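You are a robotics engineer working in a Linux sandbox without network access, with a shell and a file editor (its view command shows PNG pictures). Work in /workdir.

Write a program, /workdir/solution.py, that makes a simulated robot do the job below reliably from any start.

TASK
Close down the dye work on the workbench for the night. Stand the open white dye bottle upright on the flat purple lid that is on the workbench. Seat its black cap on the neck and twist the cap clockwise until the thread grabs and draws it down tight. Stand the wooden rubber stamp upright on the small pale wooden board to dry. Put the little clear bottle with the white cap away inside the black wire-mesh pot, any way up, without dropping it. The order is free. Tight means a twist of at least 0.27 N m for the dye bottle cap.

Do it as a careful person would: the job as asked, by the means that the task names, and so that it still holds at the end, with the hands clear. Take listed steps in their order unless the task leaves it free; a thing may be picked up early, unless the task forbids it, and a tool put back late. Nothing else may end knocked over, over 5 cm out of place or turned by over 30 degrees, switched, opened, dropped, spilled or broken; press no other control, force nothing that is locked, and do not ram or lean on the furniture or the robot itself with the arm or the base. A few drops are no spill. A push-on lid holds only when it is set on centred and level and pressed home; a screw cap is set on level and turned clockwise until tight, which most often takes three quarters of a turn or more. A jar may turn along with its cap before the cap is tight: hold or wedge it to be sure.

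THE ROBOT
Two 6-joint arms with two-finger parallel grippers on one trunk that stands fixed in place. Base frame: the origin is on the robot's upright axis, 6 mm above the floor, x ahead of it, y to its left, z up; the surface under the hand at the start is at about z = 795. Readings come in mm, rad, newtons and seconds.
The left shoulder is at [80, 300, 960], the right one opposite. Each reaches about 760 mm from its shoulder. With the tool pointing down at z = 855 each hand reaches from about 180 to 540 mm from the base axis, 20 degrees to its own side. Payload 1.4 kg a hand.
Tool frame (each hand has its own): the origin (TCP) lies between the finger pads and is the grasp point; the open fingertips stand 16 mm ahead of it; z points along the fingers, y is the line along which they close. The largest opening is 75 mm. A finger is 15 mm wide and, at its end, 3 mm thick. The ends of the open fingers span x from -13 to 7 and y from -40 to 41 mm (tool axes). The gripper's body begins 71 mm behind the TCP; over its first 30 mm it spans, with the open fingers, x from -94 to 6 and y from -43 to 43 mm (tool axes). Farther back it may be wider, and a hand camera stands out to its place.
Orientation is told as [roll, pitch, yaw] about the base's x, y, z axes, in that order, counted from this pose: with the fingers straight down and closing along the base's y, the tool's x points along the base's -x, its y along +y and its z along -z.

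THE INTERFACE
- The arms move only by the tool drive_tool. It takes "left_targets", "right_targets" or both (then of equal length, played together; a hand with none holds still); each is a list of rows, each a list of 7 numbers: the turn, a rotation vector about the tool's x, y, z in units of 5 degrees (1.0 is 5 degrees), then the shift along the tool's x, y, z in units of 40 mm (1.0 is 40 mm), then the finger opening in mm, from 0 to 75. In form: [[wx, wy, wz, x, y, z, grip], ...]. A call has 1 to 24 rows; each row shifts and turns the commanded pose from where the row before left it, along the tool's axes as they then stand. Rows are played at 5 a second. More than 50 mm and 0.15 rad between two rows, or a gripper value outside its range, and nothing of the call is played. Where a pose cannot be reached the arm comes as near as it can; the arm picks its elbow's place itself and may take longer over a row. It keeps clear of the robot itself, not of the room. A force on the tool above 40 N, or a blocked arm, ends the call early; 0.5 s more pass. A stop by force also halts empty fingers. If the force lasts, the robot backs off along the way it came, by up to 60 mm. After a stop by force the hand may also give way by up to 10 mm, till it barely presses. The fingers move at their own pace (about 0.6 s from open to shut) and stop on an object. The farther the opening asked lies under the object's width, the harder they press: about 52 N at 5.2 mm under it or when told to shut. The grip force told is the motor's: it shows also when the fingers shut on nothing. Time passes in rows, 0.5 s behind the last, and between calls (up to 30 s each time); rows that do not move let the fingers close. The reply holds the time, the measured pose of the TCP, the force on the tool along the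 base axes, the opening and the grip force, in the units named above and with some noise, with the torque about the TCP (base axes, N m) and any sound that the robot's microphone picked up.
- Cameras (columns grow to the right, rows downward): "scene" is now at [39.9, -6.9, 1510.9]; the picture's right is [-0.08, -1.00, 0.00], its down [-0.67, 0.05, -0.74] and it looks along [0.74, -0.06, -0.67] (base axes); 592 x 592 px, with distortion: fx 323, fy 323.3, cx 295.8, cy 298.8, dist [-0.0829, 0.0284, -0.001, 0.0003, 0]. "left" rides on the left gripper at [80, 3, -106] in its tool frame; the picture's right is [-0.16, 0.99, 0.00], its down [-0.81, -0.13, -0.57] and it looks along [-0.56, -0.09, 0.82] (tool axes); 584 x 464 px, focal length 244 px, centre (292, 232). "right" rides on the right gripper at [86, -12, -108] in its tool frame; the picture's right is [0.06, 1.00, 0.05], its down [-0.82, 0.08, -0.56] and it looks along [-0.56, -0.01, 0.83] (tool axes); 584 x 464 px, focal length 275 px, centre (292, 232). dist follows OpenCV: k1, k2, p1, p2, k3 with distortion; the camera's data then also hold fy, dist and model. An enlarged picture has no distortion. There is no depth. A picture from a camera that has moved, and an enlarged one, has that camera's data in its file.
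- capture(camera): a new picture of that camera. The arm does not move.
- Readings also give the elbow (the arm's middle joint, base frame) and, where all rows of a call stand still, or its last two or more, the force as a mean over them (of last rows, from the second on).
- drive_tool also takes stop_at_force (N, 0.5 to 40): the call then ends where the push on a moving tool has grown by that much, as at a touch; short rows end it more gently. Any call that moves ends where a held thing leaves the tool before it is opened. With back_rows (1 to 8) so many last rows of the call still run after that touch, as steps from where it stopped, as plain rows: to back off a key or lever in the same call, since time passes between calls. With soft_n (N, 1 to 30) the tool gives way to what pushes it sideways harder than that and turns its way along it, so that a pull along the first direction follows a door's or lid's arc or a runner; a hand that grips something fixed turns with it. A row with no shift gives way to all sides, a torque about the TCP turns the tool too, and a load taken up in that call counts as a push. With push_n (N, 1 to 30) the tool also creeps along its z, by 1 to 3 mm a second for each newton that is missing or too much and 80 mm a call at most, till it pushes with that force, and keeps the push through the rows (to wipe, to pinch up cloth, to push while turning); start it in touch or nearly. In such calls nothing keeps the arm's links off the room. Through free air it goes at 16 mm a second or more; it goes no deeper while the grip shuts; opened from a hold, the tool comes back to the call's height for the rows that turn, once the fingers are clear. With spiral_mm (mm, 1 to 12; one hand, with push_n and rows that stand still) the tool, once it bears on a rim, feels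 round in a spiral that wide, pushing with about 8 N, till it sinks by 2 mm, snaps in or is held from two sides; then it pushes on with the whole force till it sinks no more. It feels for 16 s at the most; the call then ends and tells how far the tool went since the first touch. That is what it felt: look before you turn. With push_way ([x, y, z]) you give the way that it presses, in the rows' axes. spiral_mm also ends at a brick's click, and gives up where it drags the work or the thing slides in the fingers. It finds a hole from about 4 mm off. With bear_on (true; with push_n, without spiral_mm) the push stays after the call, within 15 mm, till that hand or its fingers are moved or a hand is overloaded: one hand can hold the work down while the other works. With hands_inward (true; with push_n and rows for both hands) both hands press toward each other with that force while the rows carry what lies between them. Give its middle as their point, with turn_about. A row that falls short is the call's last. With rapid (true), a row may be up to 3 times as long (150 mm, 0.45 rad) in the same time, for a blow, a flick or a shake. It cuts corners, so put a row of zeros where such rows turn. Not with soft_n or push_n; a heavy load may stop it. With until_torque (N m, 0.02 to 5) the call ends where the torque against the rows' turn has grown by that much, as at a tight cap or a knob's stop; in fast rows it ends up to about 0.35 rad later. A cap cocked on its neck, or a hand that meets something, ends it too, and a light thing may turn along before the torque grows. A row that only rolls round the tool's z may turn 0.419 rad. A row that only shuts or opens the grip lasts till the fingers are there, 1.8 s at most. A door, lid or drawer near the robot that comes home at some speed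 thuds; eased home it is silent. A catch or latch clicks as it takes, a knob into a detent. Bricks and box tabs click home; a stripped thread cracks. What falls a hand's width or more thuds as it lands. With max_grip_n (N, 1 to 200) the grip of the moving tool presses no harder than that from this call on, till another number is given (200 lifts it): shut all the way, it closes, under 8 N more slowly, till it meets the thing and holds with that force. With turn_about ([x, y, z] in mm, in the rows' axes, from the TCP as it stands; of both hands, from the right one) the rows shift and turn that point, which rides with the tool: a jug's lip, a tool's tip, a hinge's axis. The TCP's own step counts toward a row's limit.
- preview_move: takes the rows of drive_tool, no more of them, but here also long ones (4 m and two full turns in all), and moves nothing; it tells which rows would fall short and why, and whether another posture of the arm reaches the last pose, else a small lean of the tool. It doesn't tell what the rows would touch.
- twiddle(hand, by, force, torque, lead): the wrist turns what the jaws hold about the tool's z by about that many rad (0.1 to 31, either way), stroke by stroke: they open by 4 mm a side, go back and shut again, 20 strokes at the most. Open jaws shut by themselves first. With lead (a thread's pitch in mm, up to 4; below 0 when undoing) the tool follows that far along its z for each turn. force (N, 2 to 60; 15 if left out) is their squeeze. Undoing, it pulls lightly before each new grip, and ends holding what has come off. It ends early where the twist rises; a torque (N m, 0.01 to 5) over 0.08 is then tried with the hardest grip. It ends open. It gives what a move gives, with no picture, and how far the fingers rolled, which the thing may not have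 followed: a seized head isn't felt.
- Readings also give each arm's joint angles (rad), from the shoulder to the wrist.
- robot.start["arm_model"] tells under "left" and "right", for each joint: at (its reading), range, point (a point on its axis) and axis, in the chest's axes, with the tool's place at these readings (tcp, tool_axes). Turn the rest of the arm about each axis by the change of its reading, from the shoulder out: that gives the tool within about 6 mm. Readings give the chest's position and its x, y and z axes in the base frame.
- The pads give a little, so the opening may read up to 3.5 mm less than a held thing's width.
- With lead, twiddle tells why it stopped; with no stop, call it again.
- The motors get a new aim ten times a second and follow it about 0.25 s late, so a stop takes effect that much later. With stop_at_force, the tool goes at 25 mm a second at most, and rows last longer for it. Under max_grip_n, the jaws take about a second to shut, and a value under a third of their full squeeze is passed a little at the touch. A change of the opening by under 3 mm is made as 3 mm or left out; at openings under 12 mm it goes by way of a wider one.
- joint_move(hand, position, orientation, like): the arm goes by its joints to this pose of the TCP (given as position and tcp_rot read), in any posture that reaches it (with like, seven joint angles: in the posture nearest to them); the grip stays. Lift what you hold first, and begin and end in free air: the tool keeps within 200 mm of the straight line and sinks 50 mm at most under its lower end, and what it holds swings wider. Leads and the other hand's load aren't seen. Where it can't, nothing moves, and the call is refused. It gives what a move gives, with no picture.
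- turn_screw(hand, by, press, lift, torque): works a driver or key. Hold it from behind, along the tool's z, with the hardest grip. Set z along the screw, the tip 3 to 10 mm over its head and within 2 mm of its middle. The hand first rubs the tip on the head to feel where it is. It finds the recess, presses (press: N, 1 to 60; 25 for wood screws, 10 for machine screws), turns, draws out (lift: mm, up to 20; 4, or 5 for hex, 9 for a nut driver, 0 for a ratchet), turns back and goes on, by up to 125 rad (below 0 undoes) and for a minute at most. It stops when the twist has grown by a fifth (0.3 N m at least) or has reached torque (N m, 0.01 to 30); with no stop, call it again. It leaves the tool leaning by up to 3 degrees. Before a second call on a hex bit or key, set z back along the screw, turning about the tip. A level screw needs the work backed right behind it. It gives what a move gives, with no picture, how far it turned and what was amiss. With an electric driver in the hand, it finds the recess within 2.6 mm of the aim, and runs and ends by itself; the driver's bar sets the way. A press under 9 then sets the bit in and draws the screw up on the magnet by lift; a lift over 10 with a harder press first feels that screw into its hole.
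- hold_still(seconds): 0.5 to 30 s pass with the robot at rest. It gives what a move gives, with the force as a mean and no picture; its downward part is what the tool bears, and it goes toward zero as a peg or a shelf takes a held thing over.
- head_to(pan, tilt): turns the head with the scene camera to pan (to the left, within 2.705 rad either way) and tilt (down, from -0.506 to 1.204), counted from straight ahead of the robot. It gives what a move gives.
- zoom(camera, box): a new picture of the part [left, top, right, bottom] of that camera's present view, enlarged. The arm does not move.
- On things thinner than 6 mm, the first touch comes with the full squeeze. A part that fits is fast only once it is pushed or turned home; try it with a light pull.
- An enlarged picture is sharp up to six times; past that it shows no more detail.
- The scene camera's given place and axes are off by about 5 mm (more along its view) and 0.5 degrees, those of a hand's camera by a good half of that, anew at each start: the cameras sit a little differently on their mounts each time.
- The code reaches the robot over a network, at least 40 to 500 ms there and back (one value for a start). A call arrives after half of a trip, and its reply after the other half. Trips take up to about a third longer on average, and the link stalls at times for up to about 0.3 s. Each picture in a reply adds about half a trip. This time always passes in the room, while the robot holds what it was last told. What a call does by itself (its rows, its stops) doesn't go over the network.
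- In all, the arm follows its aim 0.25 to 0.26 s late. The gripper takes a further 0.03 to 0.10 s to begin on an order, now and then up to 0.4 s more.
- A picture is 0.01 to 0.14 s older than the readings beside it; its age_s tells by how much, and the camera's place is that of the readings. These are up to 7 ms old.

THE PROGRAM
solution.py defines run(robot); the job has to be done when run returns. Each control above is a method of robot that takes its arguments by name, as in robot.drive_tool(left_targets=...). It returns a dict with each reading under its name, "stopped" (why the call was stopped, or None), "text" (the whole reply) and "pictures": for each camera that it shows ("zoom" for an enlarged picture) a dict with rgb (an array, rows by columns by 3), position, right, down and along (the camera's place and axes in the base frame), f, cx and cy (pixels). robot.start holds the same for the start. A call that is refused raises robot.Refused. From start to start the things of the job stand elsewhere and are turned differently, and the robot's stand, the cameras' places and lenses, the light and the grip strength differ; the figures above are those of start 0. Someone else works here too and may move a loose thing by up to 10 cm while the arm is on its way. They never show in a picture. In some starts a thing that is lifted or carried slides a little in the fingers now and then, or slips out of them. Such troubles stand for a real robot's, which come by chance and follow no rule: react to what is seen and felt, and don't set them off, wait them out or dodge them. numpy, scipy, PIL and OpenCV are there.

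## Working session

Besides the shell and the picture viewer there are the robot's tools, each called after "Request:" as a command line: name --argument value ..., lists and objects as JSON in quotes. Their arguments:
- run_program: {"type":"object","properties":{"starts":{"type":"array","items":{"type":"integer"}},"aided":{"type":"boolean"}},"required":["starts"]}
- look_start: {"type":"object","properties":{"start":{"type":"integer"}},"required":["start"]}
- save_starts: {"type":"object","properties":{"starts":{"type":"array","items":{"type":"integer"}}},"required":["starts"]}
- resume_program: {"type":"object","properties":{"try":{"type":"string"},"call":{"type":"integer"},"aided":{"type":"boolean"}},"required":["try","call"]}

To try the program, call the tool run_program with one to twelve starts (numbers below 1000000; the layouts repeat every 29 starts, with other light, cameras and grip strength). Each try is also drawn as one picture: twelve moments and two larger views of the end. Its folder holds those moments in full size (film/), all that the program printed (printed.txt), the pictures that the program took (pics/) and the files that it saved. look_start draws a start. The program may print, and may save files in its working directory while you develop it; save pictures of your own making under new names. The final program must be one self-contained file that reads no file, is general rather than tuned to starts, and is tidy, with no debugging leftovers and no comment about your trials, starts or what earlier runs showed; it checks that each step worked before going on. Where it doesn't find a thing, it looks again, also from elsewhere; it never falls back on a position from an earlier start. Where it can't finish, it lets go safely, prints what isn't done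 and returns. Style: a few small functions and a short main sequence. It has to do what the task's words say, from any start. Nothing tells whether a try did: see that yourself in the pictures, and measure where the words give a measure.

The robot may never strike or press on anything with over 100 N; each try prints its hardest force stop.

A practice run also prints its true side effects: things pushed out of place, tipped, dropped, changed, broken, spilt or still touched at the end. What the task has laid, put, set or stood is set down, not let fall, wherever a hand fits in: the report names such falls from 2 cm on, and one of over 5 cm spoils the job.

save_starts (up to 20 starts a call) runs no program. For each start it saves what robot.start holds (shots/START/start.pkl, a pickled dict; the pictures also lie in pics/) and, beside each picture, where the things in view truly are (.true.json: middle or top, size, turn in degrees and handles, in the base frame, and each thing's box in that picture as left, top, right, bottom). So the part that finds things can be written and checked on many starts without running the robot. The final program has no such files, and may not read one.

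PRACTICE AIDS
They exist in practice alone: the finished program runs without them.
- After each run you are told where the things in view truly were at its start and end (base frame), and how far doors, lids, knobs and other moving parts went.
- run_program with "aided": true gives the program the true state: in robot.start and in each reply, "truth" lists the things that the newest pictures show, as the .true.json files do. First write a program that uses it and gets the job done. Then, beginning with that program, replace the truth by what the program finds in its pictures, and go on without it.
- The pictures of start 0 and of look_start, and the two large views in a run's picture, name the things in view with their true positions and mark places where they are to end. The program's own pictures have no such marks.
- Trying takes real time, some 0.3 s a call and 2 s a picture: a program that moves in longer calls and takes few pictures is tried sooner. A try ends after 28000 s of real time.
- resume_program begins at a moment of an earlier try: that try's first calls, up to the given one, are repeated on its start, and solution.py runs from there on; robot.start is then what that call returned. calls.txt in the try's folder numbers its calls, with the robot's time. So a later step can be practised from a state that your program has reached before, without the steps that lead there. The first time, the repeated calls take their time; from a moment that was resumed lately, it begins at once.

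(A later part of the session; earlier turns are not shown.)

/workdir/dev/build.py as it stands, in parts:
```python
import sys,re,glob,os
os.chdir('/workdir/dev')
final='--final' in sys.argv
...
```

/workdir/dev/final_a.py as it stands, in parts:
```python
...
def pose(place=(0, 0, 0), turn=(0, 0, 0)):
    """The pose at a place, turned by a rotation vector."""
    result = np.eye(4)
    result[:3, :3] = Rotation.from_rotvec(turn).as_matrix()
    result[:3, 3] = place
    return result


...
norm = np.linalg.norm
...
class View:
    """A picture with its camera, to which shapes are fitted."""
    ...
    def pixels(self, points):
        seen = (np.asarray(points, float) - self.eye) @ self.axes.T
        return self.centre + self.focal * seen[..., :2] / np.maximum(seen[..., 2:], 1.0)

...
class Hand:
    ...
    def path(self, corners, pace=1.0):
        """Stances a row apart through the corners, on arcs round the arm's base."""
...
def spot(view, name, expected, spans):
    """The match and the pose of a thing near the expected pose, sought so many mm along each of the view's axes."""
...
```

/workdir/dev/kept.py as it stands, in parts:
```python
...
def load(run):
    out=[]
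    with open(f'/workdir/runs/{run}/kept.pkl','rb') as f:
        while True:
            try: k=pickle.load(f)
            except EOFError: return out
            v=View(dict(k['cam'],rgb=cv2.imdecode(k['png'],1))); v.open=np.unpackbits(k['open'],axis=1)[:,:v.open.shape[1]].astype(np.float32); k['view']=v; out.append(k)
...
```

View /workdir/runs/043_start50018/film.png

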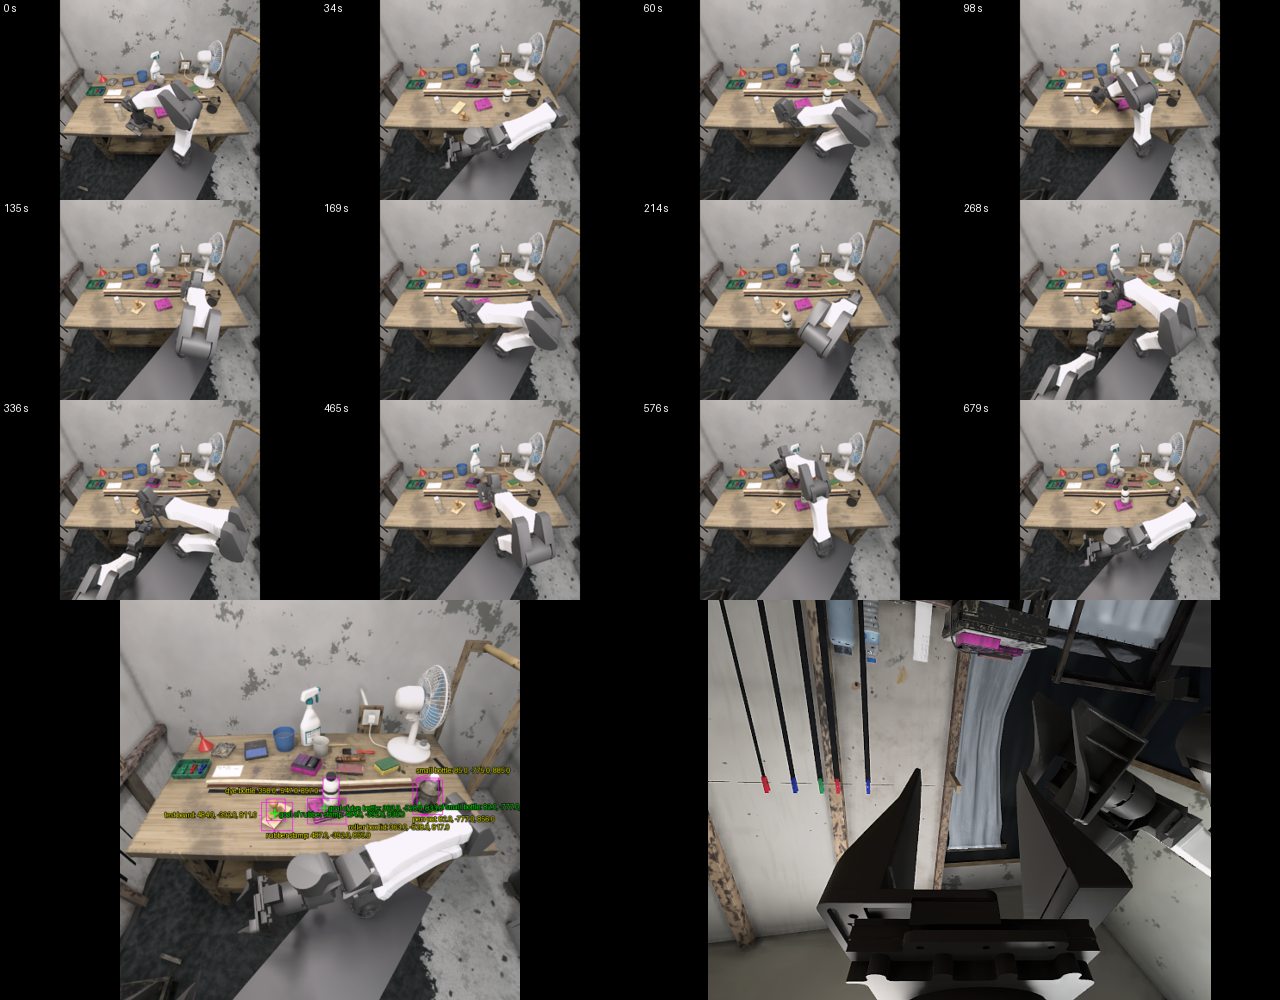

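View /workdir/runs/043_start50016/film.png

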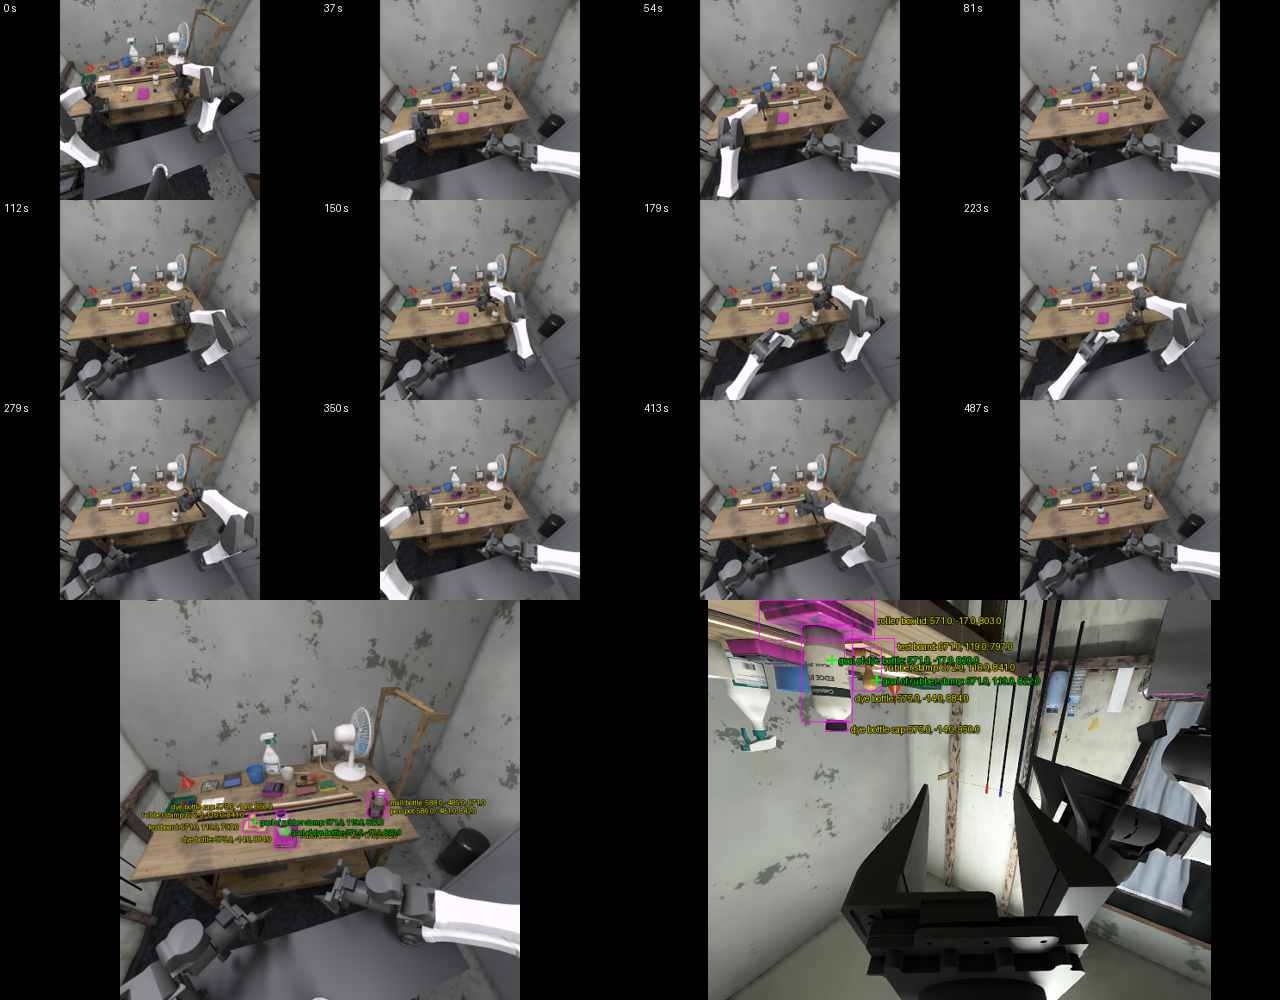

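```bash
cd /workdir && cat > dev/endcaps.py <<'EOF'
import sys, json, glob
import numpy as np, cv2
sys.path.insert(0, '/workdir/dev')
import final_a as S
ends = {'50015': (411,-568,897), '50018': (358,-547,897), '50023': (693,-97,899), '50024': (639,-124,897)}
tiles = []
for s, p in ends.items():
    p = np.array(p, float)
    best = None
    for f in sorted(glob.glob(f'runs/043_start{s}/pics/*.json'))[-3:]:
        d = json.load(open(f)); d['rgb'] = cv2.imread(f[:-4] + 'png')[..., ::-1]
        v = S.View(d); px = v.pixels(p); h, w = d['rgb'].shape[:2]
        m = min(px[0], px[1], w - px[0], h - px[1])
        if best is None or m > best[0]: best = (m, v, px)
    m, v, px = best
    match, at = S.spot(v, 'dye', S.pose(p - 71 * S.UP), (20, 20, 3))
    zs = np.arange(120, 146, 0.5)
    sc = v.match({'cap': at}, zs[:, None] * at[:3, 2])
    print(s, round(match, 2), 'cap foot above bottle foot', zs[sc.argmax()], round(sc.max(), 2))
    r = int(v.focal / np.linalg.norm(p - v.eye) * 120)
    crop = cv2.getRectSubPix(np.ascontiguousarray(v.rgb), (2 * r, 2 * r), tuple(map(float, px)))
    crop = cv2.resize(crop, (380, 380), interpolation=cv2.INTER_CUBIC)
    cv2.putText(crop, s, (5, 20), 0, 0.7, (255, 255, 0), 2)
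    tiles.append(crop)
cv2.imwrite('dev/endcaps.png', np.hstack(tiles)[..., ::-1])
EOF
python3 dev/endcaps.py; grep -n -i "torque" runs/043_start50018/calls.txt | cut -c1-220 | tail -5
```

```text
50015 0.61 cap foot above bottle foot 129.0 0.88
50018 0.6 cap foot above bottle foot 130.0 0.89
50023 0.59 cap foot above bottle foot 129.5 0.82
50024 0.6 cap foot above bottle foot 128.5 0.83
```

View /workdir/dev/endcaps.png

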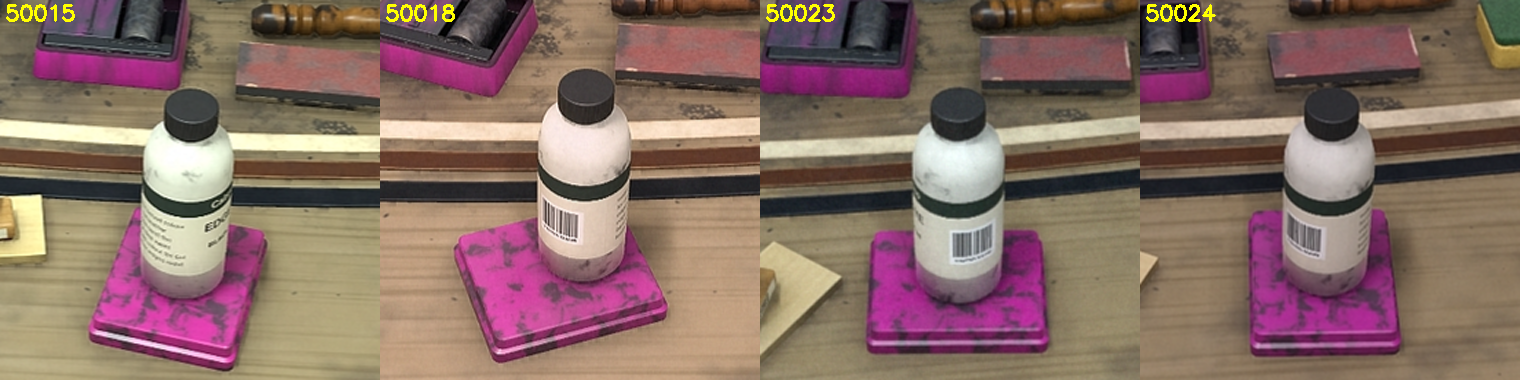

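```bash
cd /workdir && grep -n -v "drive_tool" runs/043_start50018/calls.txt | cut -c1-110 | tail -42; ls runs/043_start50018/pics/*.png | tail -34 | xargs -n1 basename | tr '\n' ' '
cat > solution.py <<'EOF'
def run(robot):
    robot.hold_still(seconds=20)
EOF
```

```text
100:100 218.6 s zoom
102:102 221.1 s zoom
113:113 244.3 s capture
116:116 251.4 s capture
121:121 259.4 s capture
129:129 272.2 s zoom
133:133 277.9 s zoom
144:144 294.4 s zoom
150:150 307.9 s zoom
159:159 326.6 s zoom
168:168 344.8 s zoom
177:177 362.9 s zoom
190:190 391.4 s joint_move
192:192 396.7 s joint_move
193:193 397.1 s zoom
194:194 397.8 s zoom
195:195 398.4 s zoom
197:197 409.3 s capture
199:199 412.4 s capture
208:208 431.6 s zoom
230:230 471.1 s joint_move
231:231 471.5 s zoom
232:232 472.2 s zoom
233:233 472.9 s zoom
236:236 487.7 s capture
242:242 503.2 s joint_move
243:243 503.6 s zoom
244:244 504.3 s zoom
245:245 504.9 s zoom
247:247 514.9 s capture
249:249 520.3 s joint_move
251:251 525.6 s capture
253:253 528.7 s capture
255:255 535.5 s joint_move
259:259 546.5 s capture
262:262 555.2 s zoom
264:264 558.1 s zoom
280:280 596.9 s zoom
323:323 676.5 s joint_move
324:324 676.9 s zoom
325:325 677.5 s zoom
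326:326 678.2 s zoom
128_zoom.png 141_right.png 144_left.png 150_left.png 159_zoom.png 163_zoom.png 175_zoom.png 182_zoom.png 192_zoom.png 202_zoom.png 212_zoom.png 230_zoom.png 231_zoom.png 232_zoom.png 234_right.png 236_right.png 246_zoom.png 271_zoom.png 272_zoom.png 273_zoom.png 276_right.png 284_zoom.png 285_zoom.png 286_zoom.png 288_left.png 293_right.png 295_right.png 301_right.png 305_zoom.png 307_zoom.png 324_zoom.png 371_zoom.png 372_zoom.png 373_zoom.png 
```

Request:
run_program --starts '[50016]'

```text
start 50016: the program ran to its end; ended at 21 s after 1 calls; force stops 0; side effects: raw strap on the floor; raw strap on the floor; raw strap on the floor; picture: runs/044_start50016/film.png
truly, at the start (base frame, mm): small bottle middle [702.0, 241.0, 867.0], turned 0.0 degrees; pen pot middle [586.0, -481.0, 842.0], turned 6.0 degrees; dye bottle middle [653.0, -162.0, 864.0], turned -42.0 degrees; roller box lid middle [571.0, -17.0, 803.0], turned -14.0 degrees; rubber stamp middle [568.0, 157.0, 832.0], turned -135.0 degrees; test board middle [671.0, 119.0, 797.0], turned -20.0 degrees; dye bottle cap middle [575.0, -131.0, 800.0], turned -63.0 degrees; bottle cap middle [702.0, 241.0, 938.0], turned 0.0 degrees; leather offcut middle [718.0, -538.0, 794.0], its own corners [[746.0, -562.0, 794.0], [754.0, -545.0, 794.0], [691.0, -514.0, 794.0], [683.0, -531.0, 794.0]], 100% lying open
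truly, at the end (base frame, mm): small bottle middle [702.0, 241.0, 867.0], turned 0.0 degrees; pen pot middle [586.0, -481.0, 842.0], turned 6.0 degrees; dye bottle middle [653.0, -162.0, 864.0], turned -42.0 degrees; roller box lid middle [571.0, -17.0, 803.0], turned -14.0 degrees; rubber stamp middle [568.0, 157.0, 832.0], turned -135.0 degrees; test board middle [671.0, 119.0, 797.0], turned -20.0 degrees; dye bottle cap middle [575.0, -131.0, 800.0], turned -63.0 degrees; bottle cap middle [702.0, 241.0, 938.0], turned 0.0 degrees; leather offcut middle [718.0, -538.0, 794.0], its own corners [[746.0, -562.0, 794.0], [754.0, -545.0, 794.0], [691.0, -514.0, 794.0], [683.0, -531.0, 794.0]], 100% lying open
```

```bash
cd /workdir && python3 -c "
import cv2, numpy as np
cv2.imwrite('dev/pot18.png', np.hstack([cv2.imread(f'runs/043_start50018/pics/{n}_right.png') for n in (276, 301)]))"
```

```text
(no output)
```

View /workdir/dev/pot18.png

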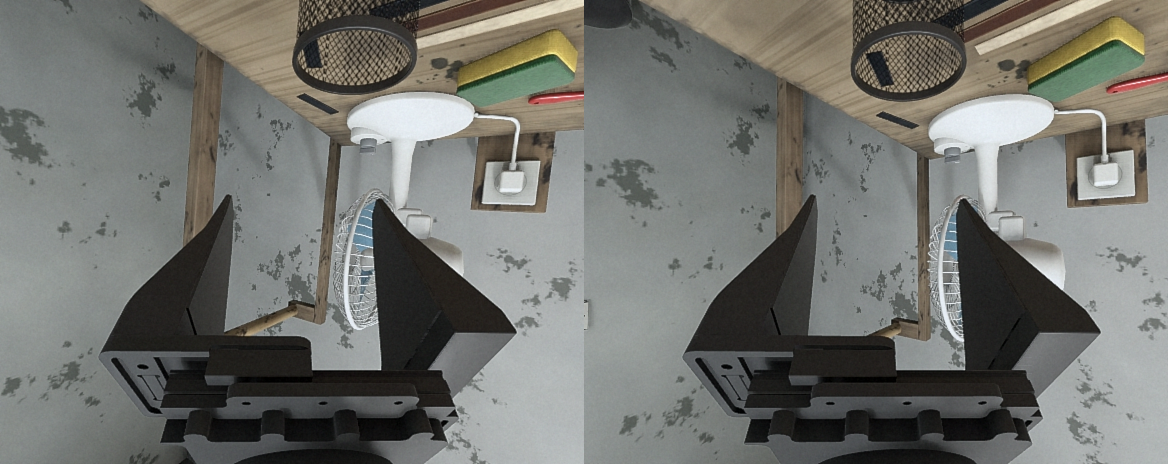

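```bash
cd /workdir && cat > solution.py <<'EOF'
def run(robot):
    for _ in range(16):
        robot.hold_still(seconds=30)
EOF
```

```text
(no output)
```

Request:
run_program --starts '[50016]'

```text
start 50016: the program ran to its end; ended at 489 s after 16 calls; force stops 0; side effects: raw strap on the floor; raw strap on the floor; raw strap on the floor; raw strap on the floor; raw strap on the floor; raw strap on the floor; picture: runs/045_start50016/film.png
truly, at the start (base frame, mm): small bottle middle [702.0, 241.0, 867.0], turned 0.0 degrees; pen pot middle [586.0, -481.0, 842.0], turned 6.0 degrees; dye bottle middle [653.0, -162.0, 864.0], turned -42.0 degrees; roller box lid middle [571.0, -17.0, 803.0], turned -14.0 degrees; rubber stamp middle [568.0, 157.0, 832.0], turned -135.0 degrees; test board middle [671.0, 119.0, 797.0], turned -20.0 degrees; dye bottle cap middle [575.0, -131.0, 800.0], turned -63.0 degrees; bottle cap middle [702.0, 241.0, 938.0], turned 0.0 degrees; leather offcut middle [718.0, -538.0, 794.0], its own corners [[746.0, -562.0, 794.0], [754.0, -545.0, 794.0], [691.0, -514.0, 794.0], [683.0, -531.0, 794.0]], 100% lying open
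truly, at the end (base frame, mm): small bottle middle [702.0, 241.0, 867.0], turned 0.0 degrees; pen pot middle [586.0, -481.0, 842.0], turned 6.0 degrees; dye bottle middle [653.0, -162.0, 864.0], turned -42.0 degrees; roller box lid middle [571.0, -17.0, 803.0], turned -14.0 degrees; rubber stamp middle [568.0, 157.0, 832.0], turned -135.0 degrees; test board middle [671.0, 119.0, 797.0], turned -20.0 degrees; dye bottle cap middle [575.0, -131.0, 800.0], turned -63.0 degrees; bottle cap middle [702.0, 241.0, 938.0], turned 0.0 degrees; leather offcut middle [718.0, -538.0, 794.0], its own corners [[746.0, -562.0, 794.0], [754.0, -545.0, 794.0], [691.0, -514.0, 794.0], [683.0, -531.0, 794.0]], 100% lying open
```

```bash
cd /workdir && cp dev/final_a.py solution.py && cmp solution.py runs/043_start50016/solution.py && echo "final file restored"
```

```text
final file restored
```

Request:
run_program --starts '[50025,50026,50027,50028,50029,731004,731011,731018,731025,731032,731039,731046]'

```text
start 50025: the program ran to its end; ended at 505 s after 313 calls; force stops 0; side effects: none; picture: runs/046_start50025/film.png
truly, at the start (base frame, mm): small bottle middle [729.0, 253.0, 869.0], turned -104.0 degrees; pen pot middle [593.0, -400.0, 843.0], turned -153.0 degrees; dye bottle middle [655.0, -167.0, 865.0], turned 178.0 degrees; roller box lid middle [549.0, -62.0, 804.0], turned 80.0 degrees; rubber stamp middle [566.0, 117.0, 833.0], turned -135.0 degrees; test board middle [693.0, 32.0, 799.0], turned -10.0 degrees; dye bottle cap middle [581.0, -191.0, 802.0], turned 19.0 degrees; bottle cap middle [729.0, 253.0, 940.0], turned -104.0 degrees; 19 mm leather strap middle [745.0, -77.0, 796.0], its own corners [[716.0, -205.0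, 796.0], [718.0, -516.0, 796.0], [809.0, 359.0, 796.0], [742.0, 41.0, 796.0]], 100% lying open
truly, at the end (base frame, mm): small bottle middle [593.0, -403.0, 873.0], turned -150.0 degrees; pen pot middle [593.0, -400.0, 843.0], turned -153.0 degrees; dye bottle middle [551.0, -59.0, 885.0], turned -167.0 degrees; roller box lid middle [549.0, -62.0, 804.0], turned 80.0 degrees; rubber stamp middle [696.0, 29.0, 842.0], turned -114.0 degrees; test board middle [693.0, 32.0, 799.0], turned -10.0 degrees; dye bottle cap middle [551.0, -59.0, 952.0], turned -126.0 degrees
truly, parts that move: roller box flap turns from 0 (shut) to 115 (open) degrees: -0 at the start, -0 to -0 on the way, -0 at the end; dye roller turns from 0 (shut) to 360 (open) degrees: -0 at the start, -0 to -0 on the way, -0 at the end; peg jaw turns from 0 (shut) to 27 (open) degrees: -0 at the start, -0 to -0 on the way, -0 at the end; peg jaw turns from 0 (shut) to 27 (open) degrees: -0 at the start, -0 to -0 on the way, -0 at the end; buckle prong turns from 0 (shut) to 170 (open) degrees: -0 at the start, -0 to -0 on the way, -0 at the end; peg jaw turns from 0 (shut) to 27 (open) degrees: -0 at the start, -0 to -0 on the way, -0 at the end; desk fan vanes turns from 0 (shut) to 180 (open) degrees: 0 at the start, 0 to 0 on the way, 0 at the end

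start 50026: the program ran to its end; ended at 533 s after 334 calls; force stops 0; side effects: none; picture: runs/046_start50026/film.png
truly, at the start (base frame, mm): small bottle middle [552.0, 332.0, 878.0], turned 88.0 degrees; pen pot middle [591.0, -300.0, 852.0], turned 0.0 degrees; dye bottle middle [627.0, -190.0, 874.0], turned -171.0 degrees; roller box lid middle [665.0, -1.0, 813.0], turned 172.0 degrees; rubber stamp middle [561.0, 234.0, 842.0], turned -2.0 degrees; test board middle [685.0, 313.0, 808.0], turned -17.0 degrees; bottle cap middle [552.0, 332.0, 949.0], turned 88.0 degrees; dye bottle cap middle [697.0, -119.0, 811.0], turned 9.0 degrees
truly, at the end (base frame, mm): small bottle middle [623.0, -389.0, 882.0], turned 10.0 degrees; pen pot middle [621.0, -387.0, 852.0], turned 0.0 degrees; dye bottle middle [662.0, 1.0, 894.0], turned -167.0 degrees; roller box lid middle [665.0, -1.0, 813.0], turned 172.0 degrees; rubber stamp middle [681.0, 325.0, 851.0], turned 24.0 degrees; test board middle [685.0, 313.0, 808.0], turned -17.0 degrees; dye bottle cap middle [662.0, 1.0, 961.0], turned 170.0 degrees
truly, parts that move: roller box flap turns from 0 (shut) to 115 (open) degrees: -0 at the start, -0 to -0 on the way, -0 at the end; dye roller turns from 0 (shut) to 360 (open) degrees: -0 at the start, -0 to -0 on the way, -0 at the end; peg jaw turns from 0 (shut) to 27 (open) degrees: -0 at the start, -0 to -0 on the way, -0 at the end; desk fan vanes turns from 0 (shut) to 180 (open) degrees: 0 at the start, 0 to 0 on the way, 0 at the end

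start 50027: the program ran to its end; ended at 504 s after 332 calls; force stops 0; side effects: none; picture: runs/046_start50027/film.png
truly, at the start (base frame, mm): small bottle middle [673.0, 337.0, 877.0], turned 84.0 degrees; pen pot middle [530.0, -359.0, 851.0], turned 57.0 degrees; dye bottle middle [592.0, -220.0, 873.0], turned -129.0 degrees; roller box lid middle [671.0, -52.0, 812.0], turned 2.0 degrees; rubber stamp middle [594.0, 217.0, 841.0], turned 47.0 degrees; test board middle [648.0, 97.0, 807.0], turned 49.0 degrees; bottle cap middle [673.0, 337.0, 948.0], turned 84.0 degrees; dye bottle cap middle [659.0, -170.0, 810.0], turned -26.0 degrees
truly, at the end (base frame, mm): small bottle middle [538.0, -361.0, 881.0], turned 10.0 degrees; pen pot middle [530.0, -359.0, 851.0], turned 57.0 degrees; dye bottle middle [673.0, -53.0, 893.0], turned -96.0 degrees; roller box lid middle [671.0, -52.0, 812.0], turned 2.0 degrees; rubber stamp middle [647.0, 105.0, 850.0], turned -23.0 degrees; test board middle [648.0, 97.0, 807.0], turned 49.0 degrees; bottle cap middle [538.0, -361.0, 952.0], turned 10.0 degrees; dye bottle cap middle [673.0, -53.0, 960.0], turned 101.0 degrees
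truly, parts that move: roller box flap turns from 0 (shut) to 115 (open) degrees: -0 at the start, -0 to -0 on the way, -0 at the end; dye roller turns from 0 (shut) to 360 (open) degrees: -0 at the start, -0 to -0 on the way, -0 at the end; peg jaw turns from 0 (shut) to 27 (open) degrees: -0 at the start, -0 to -0 on the way, -0 at the end; peg jaw turns from 0 (shut) to 27 (open) degrees: -0 at the start, -0 to -0 on the way, -0 at the end; peg jaw turns from 0 (shut) to 27 (open) degrees: -0 at the start, -0 to -0 on the way, -0 at the end; peg jaw turns from 0 (shut) to 27 (open) degrees: -0 at the start, -0 to -0 on the way, -0 at the end

start 50028: the program ran to its end; ended at 538 s after 336 calls; force stops 0; side effects: none; picture: runs/046_start50028/film.png
truly, at the start (base frame, mm): small bottle middle [707.0, 345.0, 881.0], turned 160.0 degrees; pen pot middle [579.0, -345.0, 856.0], turned 29.0 degrees; dye bottle middle [713.0, -289.0, 878.0], turned 131.0 degrees; roller box lid middle [685.0, -34.0, 817.0], turned 0.0 degrees; rubber stamp middle [613.0, 290.0, 846.0], turned 158.0 degrees; test board middle [683.0, 90.0, 811.0], turned 61.0 degrees; dye bottle cap middle [668.0, -177.0, 814.0], turned 30.0 degrees; bottle cap middle [707.0, 345.0, 952.0], turned 160.0 degrees
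truly, at the end (base frame, mm): small bottle middle [578.0, -344.0, 885.0], turned 88.0 degrees; pen pot middle [579.0, -345.0, 856.0], turned 29.0 degrees; dye bottle middle [691.0, -34.0, 898.0], turned 167.0 degrees; roller box lid middle [685.0, -34.0, 817.0], turned 0.0 degrees; rubber stamp middle [685.0, 86.0, 855.0], turned 145.0 degrees; test board middle [683.0, 90.0, 811.0], turned 61.0 degrees; bottle cap middle [578.0, -344.0, 956.0], turned 88.0 degrees
truly, parts that move: peg jaw turns from 0 (shut) to 27 (open) degrees: -0 at the start, -0 to -0 on the way, -0 at the end; peg jaw turns from 0 (shut) to 27 (open) degrees: -0 at the start, -0 to -0 on the way, -0 at the end; peg jaw turns from 0 (shut) to 27 (open) degrees: -0 at the start, -0 to -0 on the way, -0 at the end; roller box flap turns from 0 (shut) to 115 (open) degrees: -0 at the start, -0 to -0 on the way, -0 at the end; dye roller turns from 0 (shut) to 360 (open) degrees: -0 at the start, -0 to -0 on the way, -0 at the end; peg jaw turns from 0 (shut) to 27 (open) degrees: -0 at the start, -0 to -0 on the way, -0 at the end; buckle prong turns from 0 (shut) to 170 (open) degrees: -0 at the start, -0 to -0 on the way, -0 at the end

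start 50029: the program ran to its end; ended at 523 s after 344 calls; force stops 0; side effects: none; picture: runs/046_start50029/film.png
truly, at the start (base frame, mm): small bottle middle [675.0, 434.0, 884.0], turned 15.0 degrees; pen pot middle [585.0, -288.0, 858.0], turned -22.0 degrees; dye bottle middle [723.0, -169.0, 880.0], turned 72.0 degrees; roller box lid middle [669.0, 43.0, 819.0], turned 62.0 degrees; rubber stamp middle [550.0, 334.0, 848.0], turned 94.0 degrees; test board middle [701.0, 210.0, 814.0], turned -180.0 degrees; dye bottle cap middle [665.0, -121.0, 817.0], turned 6.0 degrees; bottle cap middle [675.0, 434.0, 955.0], turned 15.0 degrees
truly, at the end (base frame, mm): small bottle middle [584.0, -287.0, 888.0], turned -61.0 degrees; pen pot middle [585.0, -288.0, 858.0], turned -22.0 degrees; dye bottle middle [670.0, 44.0, 900.0], turned 66.0 degrees; roller box lid middle [669.0, 43.0, 819.0], turned 62.0 degrees; rubber stamp middle [699.0, 206.0, 857.0], turned 93.0 degrees; test board middle [701.0, 210.0, 814.0], turned -180.0 degrees; bottle cap middle [584.0, -287.0, 959.0], turned -61.0 degrees; dye bottle cap middle [670.0, 44.0, 967.0], turned -149.0 degrees
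truly, parts that move: peg jaw turns from 0 (shut) to 27 (open) degrees: -0 at the start, -0 to -0 on the way, -0 at the end; peg jaw turns from 0 (shut) to 27 (open) degrees: -0 at the start, -0 to -0 on the way, -0 at the end; dye roller turns from 0 (shut) to 360 (open) degrees: -0 at the start, -0 to -0 on the way, -0 at the end; peg jaw turns from 0 (shut) to 27 (open) degrees: -0 at the start, -0 to -0 on the way, -0 at the end; roller box flap turns from 0 (shut) to 115 (open) degrees: -0 at the start, -0 to -0 on the way, -0 at the end; peg jaw turns from 0 (shut) to 27 (open) degrees: -0 at the start, -0 to -0 on the way, -0 at the end

start 731004: the program ran to its end; ended at 557 s after 318 calls; force stops 0; side effects: none; picture: runs/046_start731004/film.png
truly, at the start (base frame, mm): small bottle middle [552.0, 332.0, 878.0], turned 88.0 degrees; pen pot middle [591.0, -300.0, 852.0], turned 0.0 degrees; dye bottle middle [627.0, -190.0, 874.0], turned -171.0 degrees; roller box lid middle [665.0, -1.0, 813.0], turned 172.0 degrees; rubber stamp middle [561.0, 234.0, 842.0], turned -2.0 degrees; test board middle [685.0, 313.0, 808.0], turned -17.0 degrees; bottle cap middle [552.0, 332.0, 949.0], turned 88.0 degrees; dye bottle cap middle [697.0, -119.0, 811.0], turned 9.0 degrees
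truly, at the end (base frame, mm): small bottle middle [593.0, -301.0, 882.0], turned 21.0 degrees; pen pot middle [591.0, -300.0, 852.0], turned 0.0 degrees; dye bottle middle [669.0, 0.0, 894.0], turned -129.0 degrees; roller box lid middle [665.0, -1.0, 813.0], turned 172.0 degrees; rubber stamp middle [689.0, 311.0, 851.0], turned 25.0 degrees; test board middle [685.0, 313.0, 808.0], turned -17.0 degrees; bottle cap middle [593.0, -301.0, 953.0], turned 21.0 degrees; dye bottle cap middle [669.0, 0.0, 961.0], turned 143.0 degrees
truly, parts that move: roller box flap turns from 0 (shut) to 115 (open) degrees: -0 at the start, -0 to -0 on the way, -0 at the end; dye roller turns from 0 (shut) to 360 (open) degrees: -0 at the start, -0 to -0 on the way, -0 at the end; peg jaw turns from 0 (shut) to 27 (open) degrees: -0 at the start, -0 to -0 on the way, -0 at the end

start 731011: the program ran to its end; ended at 589 s after 319 calls; force stops 0; side effects: none; picture: runs/046_start731011/film.png
truly, at the start (base frame, mm): small bottle middle [730.0, 344.0, 872.0], turned 48.0 degrees; pen pot middle [724.0, -246.0, 847.0], turned -54.0 degrees; dye bottle middle [743.0, -120.0, 869.0], turned -67.0 degrees; roller box lid middle [634.0, 22.0, 808.0], turned -18.0 degrees; rubber stamp middle [671.0, 249.0, 837.0], turned 94.0 degrees; test board middle [705.0, 154.0, 802.0], turned -102.0 degrees; dye bottle cap middle [627.0, -113.0, 805.0], turned 42.0 degrees; bottle cap middle [730.0, 344.0, 943.0], turned 48.0 degrees
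truly, at the end (base frame, mm): small bottle middle [730.0, -249.0, 876.0], turned -4.0 degrees; pen pot middle [724.0, -246.0, 847.0], turned -54.0 degrees; dye bottle middle [636.0, 23.0, 889.0], turned -43.0 degrees; roller box lid middle [634.0, 22.0, 808.0], turned -18.0 degrees; rubber stamp middle [709.0, 152.0, 846.0], turned 21.0 degrees; test board middle [705.0, 154.0, 802.0], turned -102.0 degrees; dye bottle cap middle [636.0, 23.0, 955.0], turned -131.0 degrees
truly, parts that move: roller box flap turns from 0 (shut) to 115 (open) degrees: -0 at the start, -0 to -0 on the way, -0 at the end; dye roller turns from 0 (shut) to 360 (open) degrees: -0 at the start, -0 to -0 on the way, -0 at the end; peg jaw turns from 0 (shut) to 27 (open) degrees: -0 at the start, -0 to -0 on the way, -0 at the end; desk fan vanes turns from 0 (shut) to 180 (open) degrees: 0 at the start, 0 to 0 on the way, 0 at the end

start 731018: the program ran to its end; ended at 578 s after 324 calls; force stops 0; side effects: none; picture: runs/046_start731018/film.png
truly, at the start (base frame, mm): small bottle middle [651.0, 419.0, 878.0], turned -64.0 degrees; pen pot middle [716.0, -208.0, 852.0], turned 11.0 degrees; dye bottle middle [612.0, -171.0, 874.0], turned 39.0 degrees; roller box lid middle [586.0, 111.0, 813.0], turned -122.0 degrees; rubber stamp middle [676.0, 323.0, 842.0], turned -173.0 degrees; test board middle [700.0, 229.0, 808.0], turned 3.0 degrees; bottle cap middle [651.0, 419.0, 949.0], turned -64.0 degrees; dye bottle cap middle [692.0, -36.0, 811.0], turned 16.0 degrees
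truly, at the end (base frame, mm): small bottle middle [712.0, -206.0, 882.0], turned -124.0 degrees; pen pot middle [716.0, -208.0, 852.0], turned 11.0 degrees; dye bottle middle [591.0, 115.0, 894.0], turned 74.0 degrees; roller box lid middle [586.0, 111.0, 813.0], turned -122.0 degrees; rubber stamp middle [703.0, 232.0, 851.0], turned 105.0 degrees; test board middle [700.0, 229.0, 808.0], turned 3.0 degrees; dye bottle cap middle [591.0, 115.0, 961.0], turned 173.0 degrees
truly, parts that move: roller box flap turns from 0 (shut) to 115 (open) degrees: -0 at the start, -0 to -0 on the way, -0 at the end; dye roller turns from 0 (shut) to 360 (open) degrees: -0 at the start, -0 to -0 on the way, -0 at the end; peg jaw turns from 0 (shut) to 27 (open) degrees: -0 at the start, -0 to -0 on the way, -0 at the end; peg jaw turns from 0 (shut) to 27 (open) degrees: -0 at the start, -0 to -0 on the way, -0 at the end; peg jaw turns from 0 (shut) to 27 (open) degrees: -0 at the start, -0 to -0 on the way, -0 at the end; desk fan vanes turns from 0 (shut) to 180 (open) degrees: 0 at the start, 0 to 0 on the way, 0 at the end

start 731025: the program ran to its end; ended at 514 s after 309 calls; force stops 0; side effects: none; picture: runs/046_start731025/film.png
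truly, at the start (base frame, mm): small bottle middle [549.0, -290.0, 881.0], turned -131.0 degrees; pen pot middle [82.0, -777.0, 856.0], turned 119.0 degrees; roller box lid middle [363.0, -529.0, 817.0], turned 57.0 degrees; rubber stamp middle [385.0, -352.0, 846.0], turned -148.0 degrees; test board middle [484.0, -392.0, 811.0], turned -171.0 degrees; bottle cap middle [549.0, -290.0, 952.0], turned -131.0 degrees; 19 mm leather strap middle [456.0, -573.0, 808.0], its own corners [[346.0, -643.0, 808.0], [127.0, -865.0, 808.0], [809.0, -310.0, 808.0], [537.0, -488.0, 808.0]], 100% lying open; dye roller middle [671.0, 509.0, 828.0], turned to -0.0 degrees (shut 0.0, open 360.0); 19 mm leather strap middle [487.0, -587.0, 808.0], its own corners [[356.0, -673.0, 808.0], [157.0, -879.0, 808.0], [840.0, -324.0, 808.0], [828.0, -309.0, 808.0]], 100% lying open; roller box middle [656.0, 527.0, 823.0], turned -52.0 degrees; roller box flap middle [647.0, 550.0, 837.0], turned to -0.0 degrees (shut 0.0, open 115.0); 19 mm leather strap middle [518.0, -601.0, 808.0], its own corners [[366.0, -703.0, 808.0], [187.0, -892.0, 808.0], [869.0, -336.0, 808.0], [857.0, -322.0, 808.0]], 100% lying open; 19 mm leather strap middle [638.0, 601.0, 708.0], its own corners [[538.0, 727.0, 495.0], [523.0, 715.0, 495.0], [731.0, 481.0, 492.0], [746.0, 494.0, 492.0]], 45% lying open
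truly, at the end (base frame, mm): small bottle middle [88.0, -783.0, 885.0], turned 141.0 degrees; pen pot middle [82.0, -777.0, 856.0], turned 119.0 degrees; dye bottle middle [361.0, -545.0, 897.0], turned 116.0 degrees; roller box lid middle [363.0, -529.0, 817.0], turned 57.0 degrees; rubber stamp middle [486.0, -392.0, 855.0], turned -103.0 degrees; test board middle [484.0, -392.0, 811.0], turned -171.0 degrees
truly, parts that move: dye roller turns from 0 (shut) to 360 (open) degrees: -0 at the start, -0 to -0 on the way, -0 at the end; roller box flap turns from 0 (shut) to 115 (open) degrees: -0 at the start, -0 to -0 on the way, -0 at the end; desk fan vanes turns from 0 (shut) to 180 (open) degrees: 0 at the start, 0 to 0 on the way, 0 at the end; peg jaw turns from 0 (shut) to 27 (open) degrees: -0 at the start, -0 to -0 on the way, -0 at the end; spray bottle trigger turns from 0 (shut) to 20 (open) degrees: -0 at the start, -0 to -0 on the way, -0 at the end; desk fan speed dial turns from 0 (shut) to 120 (open) degrees: 0 at the start, 0 to 0 on the way, 0 at the end

start 731032: the program ran to its end; ended at 501 s after 323 calls; force stops 0; side effects: none; picture: runs/046_start731032/film.png
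truly, at the start (base frame, mm): small bottle middle [729.0, 253.0, 869.0], turned -104.0 degrees; pen pot middle [593.0, -400.0, 843.0], turned -153.0 degrees; dye bottle middle [655.0, -167.0, 865.0], turned 178.0 degrees; roller box lid middle [549.0, -62.0, 804.0], turned 80.0 degrees; rubber stamp middle [566.0, 117.0, 833.0], turned -135.0 degrees; test board middle [693.0, 32.0, 799.0], turned -10.0 degrees; dye bottle cap middle [581.0, -191.0, 802.0], turned 19.0 degrees; bottle cap middle [729.0, 253.0, 940.0], turned -104.0 degrees; 19 mm leather strap middle [745.0, -77.0, 796.0], its own corners [[716.0, -205.0, 796.0], [718.0, -516.0, 796.0], [809.0, 359.0, 796.0], [742.0, 41.0, 796.0]], 100% lying open
truly, at the end (base frame, mm): small bottle middle [594.0, -402.0, 873.0], turned -159.0 degrees; pen pot middle [593.0, -400.0, 843.0], turned -153.0 degrees; dye bottle middle [551.0, -61.0, 885.0], turned -168.0 degrees; roller box lid middle [549.0, -62.0, 804.0], turned 80.0 degrees; rubber stamp middle [685.0, 33.0, 842.0], turned -108.0 degrees; test board middle [693.0, 32.0, 799.0], turned -10.0 degrees; dye bottle cap middle [551.0, -61.0, 952.0], turned -128.0 degrees
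truly, parts that move: roller box flap turns from 0 (shut) to 115 (open) degrees: -0 at the start, -0 to -0 on the way, -0 at the end; dye roller turns from 0 (shut) to 360 (open) degrees: -0 at the start, -0 to -0 on the way, -0 at the end; peg jaw turns from 0 (shut) to 27 (open) degrees: -0 at the start, -0 to -0 on the way, -0 at the end; peg jaw turns from 0 (shut) to 27 (open) degrees: -0 at the start, -0 to -0 on the way, -0 at the end; peg jaw turns from 0 (shut) to 27 (open) degrees: -0 at the start, -0 to -0 on the way, -0 at the end; peg jaw turns from 0 (shut) to 27 (open) degrees: -0 at the start, -0 to -0 on the way, -0 at the end; desk fan vanes turns from 0 (shut) to 180 (open) degrees: 0 at the start, 0 to 0 on the way, 0 at the end

start 731039: the program ran to its end; ended at 575 s after 329 calls; force stops 0; side effects: none; picture: runs/046_start731039/film.png
truly, at the start (base frame, mm): small bottle middle [711.0, 316.0, 868.0], turned -43.0 degrees; pen pot middle [658.0, -300.0, 843.0], turned 7.0 degrees; dye bottle middle [736.0, -88.0, 865.0], turned -108.0 degrees; roller box lid middle [605.0, 91.0, 804.0], turned -55.0 degrees; rubber stamp middle [606.0, 228.0, 833.0], turned 3.0 degrees; test board middle [713.0, 182.0, 798.0], turned 5.0 degrees; bottle cap middle [711.0, 316.0, 939.0], turned -43.0 degrees; dye bottle cap middle [631.0, -93.0, 801.0], turned 22.0 degrees
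truly, at the end (base frame, mm): small bottle middle [657.0, -299.0, 872.0], turned -98.0 degrees; pen pot middle [658.0, -300.0, 843.0], turned 7.0 degrees; dye bottle middle [609.0, 95.0, 885.0], turned -101.0 degrees; roller box lid middle [605.0, 91.0, 804.0], turned -55.0 degrees; rubber stamp middle [715.0, 178.0, 842.0], turned 67.0 degrees; test board middle [713.0, 182.0, 798.0], turned 5.0 degrees; dye bottle cap middle [609.0, 95.0, 951.0], turned -146.0 degrees
truly, parts that move: roller box flap turns from 0 (shut) to 115 (open) degrees: -0 at the start, -0 to -0 on the way, -0 at the end; dye roller turns from 0 (shut) to 360 (open) degrees: -0 at the start, -0 to -0 on the way, -0 at the end

start 731046: the program ran to its end; ended at 541 s after 292 calls; force stops 0; side effects: none; picture: runs/046_start731046/film.png
truly, at the start (base frame, mm): small bottle middle [626.0, -239.0, 875.0], turned 44.0 degrees; pen pot middle [341.0, -718.0, 849.0], turned -128.0 degrees; dye bottle middle [470.0, -597.0, 871.0], turned -160.0 degrees; roller box lid middle [490.0, -451.0, 810.0], turned 42.0 degrees; rubber stamp middle [739.0, -163.0, 839.0], turned -97.0 degrees; test board middle [670.0, -329.0, 805.0], turned -63.0 degrees; bottle cap middle [626.0, -239.0, 946.0], turned 44.0 degrees; 19 mm leather strap middle [624.0, -506.0, 801.0], its own corners [[527.0, -595.0, 801.0], [351.0, -852.0, 801.0], [925.0, -185.0, 801.0], [689.0, -408.0, 801.0]], 100% lying open; 19 mm leather strap middle [657.0, -515.0, 801.0], its own corners [[543.0, -622.0, 801.0], [383.0, -860.0, 801.0], [958.0, -193.0, 801.0], [943.0, -181.0, 801.0]], 100% lying open; 19 mm leather strap middle [689.0, -523.0, 801.0], its own corners [[558.0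, -650.0, 801.0], [416.0, -867.0, 801.0], [989.0, -200.0, 801.0], [974.0, -188.0, 801.0]], 100% lying open; dye roller middle [645.0, 597.0, 821.0], turned to -0.0 degrees (shut 0.0, open 360.0); roller box middle [627.0, 612.0, 816.0], turned -42.0 degrees; roller box flap middle [614.0, 633.0, 831.0], turned to -0.0 degrees (shut 0.0, open 115.0); dye roller middle [729.0, -595.0, 821.0], turned to -0.0 degrees (shut 0.0, open 360.0)
truly, at the end (base frame, mm): small bottle middle [340.0, -720.0, 879.0], turned -18.0 degrees; pen pot middle [341.0, -718.0, 849.0], turned -128.0 degrees; dye bottle middle [493.0, -451.0, 891.0], turned -149.0 degrees; roller box lid middle [490.0, -451.0, 810.0], turned 42.0 degrees; rubber stamp middle [671.0, -331.0, 848.0], turned -22.0 degrees; test board middle [670.0, -329.0, 805.0], turned -63.0 degrees; dye bottle cap middle [493.0, -451.0, 958.0], turned 118.0 degrees
truly, parts that move: dye roller turns from 0 (shut) to 360 (open) degrees: -0 at the start, -0 to -0 on the way, -0 at the end; roller box flap turns from 0 (shut) to 115 (open) degrees: -0 at the start, -0 to -0 on the way, -0 at the end; dye roller turns from 0 (shut) to 360 (open) degrees: -0 at the start, -0 to -0 on the way, -0 at the end; dye roller turns from 0 (shut) to 360 (open) degrees: -0 at the start, -0 to -0 on the way, -0 at the end; peg jaw turns from 0 (shut) to 27 (open) degrees: -0 at the start, -0 to -0 on the way, -0 at the end; peg jaw turns from 0 (shut) to 27 (open) degrees: -0 at the start, -0 to -0 on the way, -0 at the end; desk fan vanes turns from 0 (shut) to 180 (open) degrees: 0 at the start, 0 to 0 on the way, 0 at the end
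```

```bash
cd /workdir && sed -i "s/^ends = .*/ends = {'50028': (691,-34,898), '731025': (361,-545,897), '50026': (662,1,894)}/; s/043_start/046_start/" dev/endcaps.py && python3 dev/endcaps.py
cat runs/046_start*/printed.txt | head
python3 - <<'EOF'
import sys, json, glob
import numpy as np, cv2
sys.path.insert(0, '/workdir/dev')
import final_a as S
p = np.array([681, 325, 830.]); best = None
for f in sorted(glob.glob('/workdir/runs/046_start50026/pics/*.json'))[-3:]:
    d = json.load(open(f)); d['rgb'] = cv2.imread(f[:-4] + 'png')
    v = S.View(d); px = v.pixels(p); h, w = d['rgb'].shape[:2]
    m = min(px[0], px[1], w - px[0], h - px[1])
    if best is None or m > best[0]: best = (m, v, px)
m, v, px = best
r = int(v.focal / np.linalg.norm(p - v.eye) * 100)
crop = cv2.resize(cv2.getRectSubPix(v.rgb, (2*r, 2*r), tuple(map(float, px))), (380, 380))
cv2.imwrite('/workdir/dev/endcaps2.png', np.hstack([cv2.imread('/workdir/dev/endcaps.png'), crop]))
EOF
cmp solution.py dev/final_a.py && echo "final in place"
```

```text
50028 0.61 cap foot above bottle foot 129.5 0.89
731025 0.6 cap foot above bottle foot 129.5 0.89
50026 0.6 cap foot above bottle foot 129.5 0.89
final in place
```

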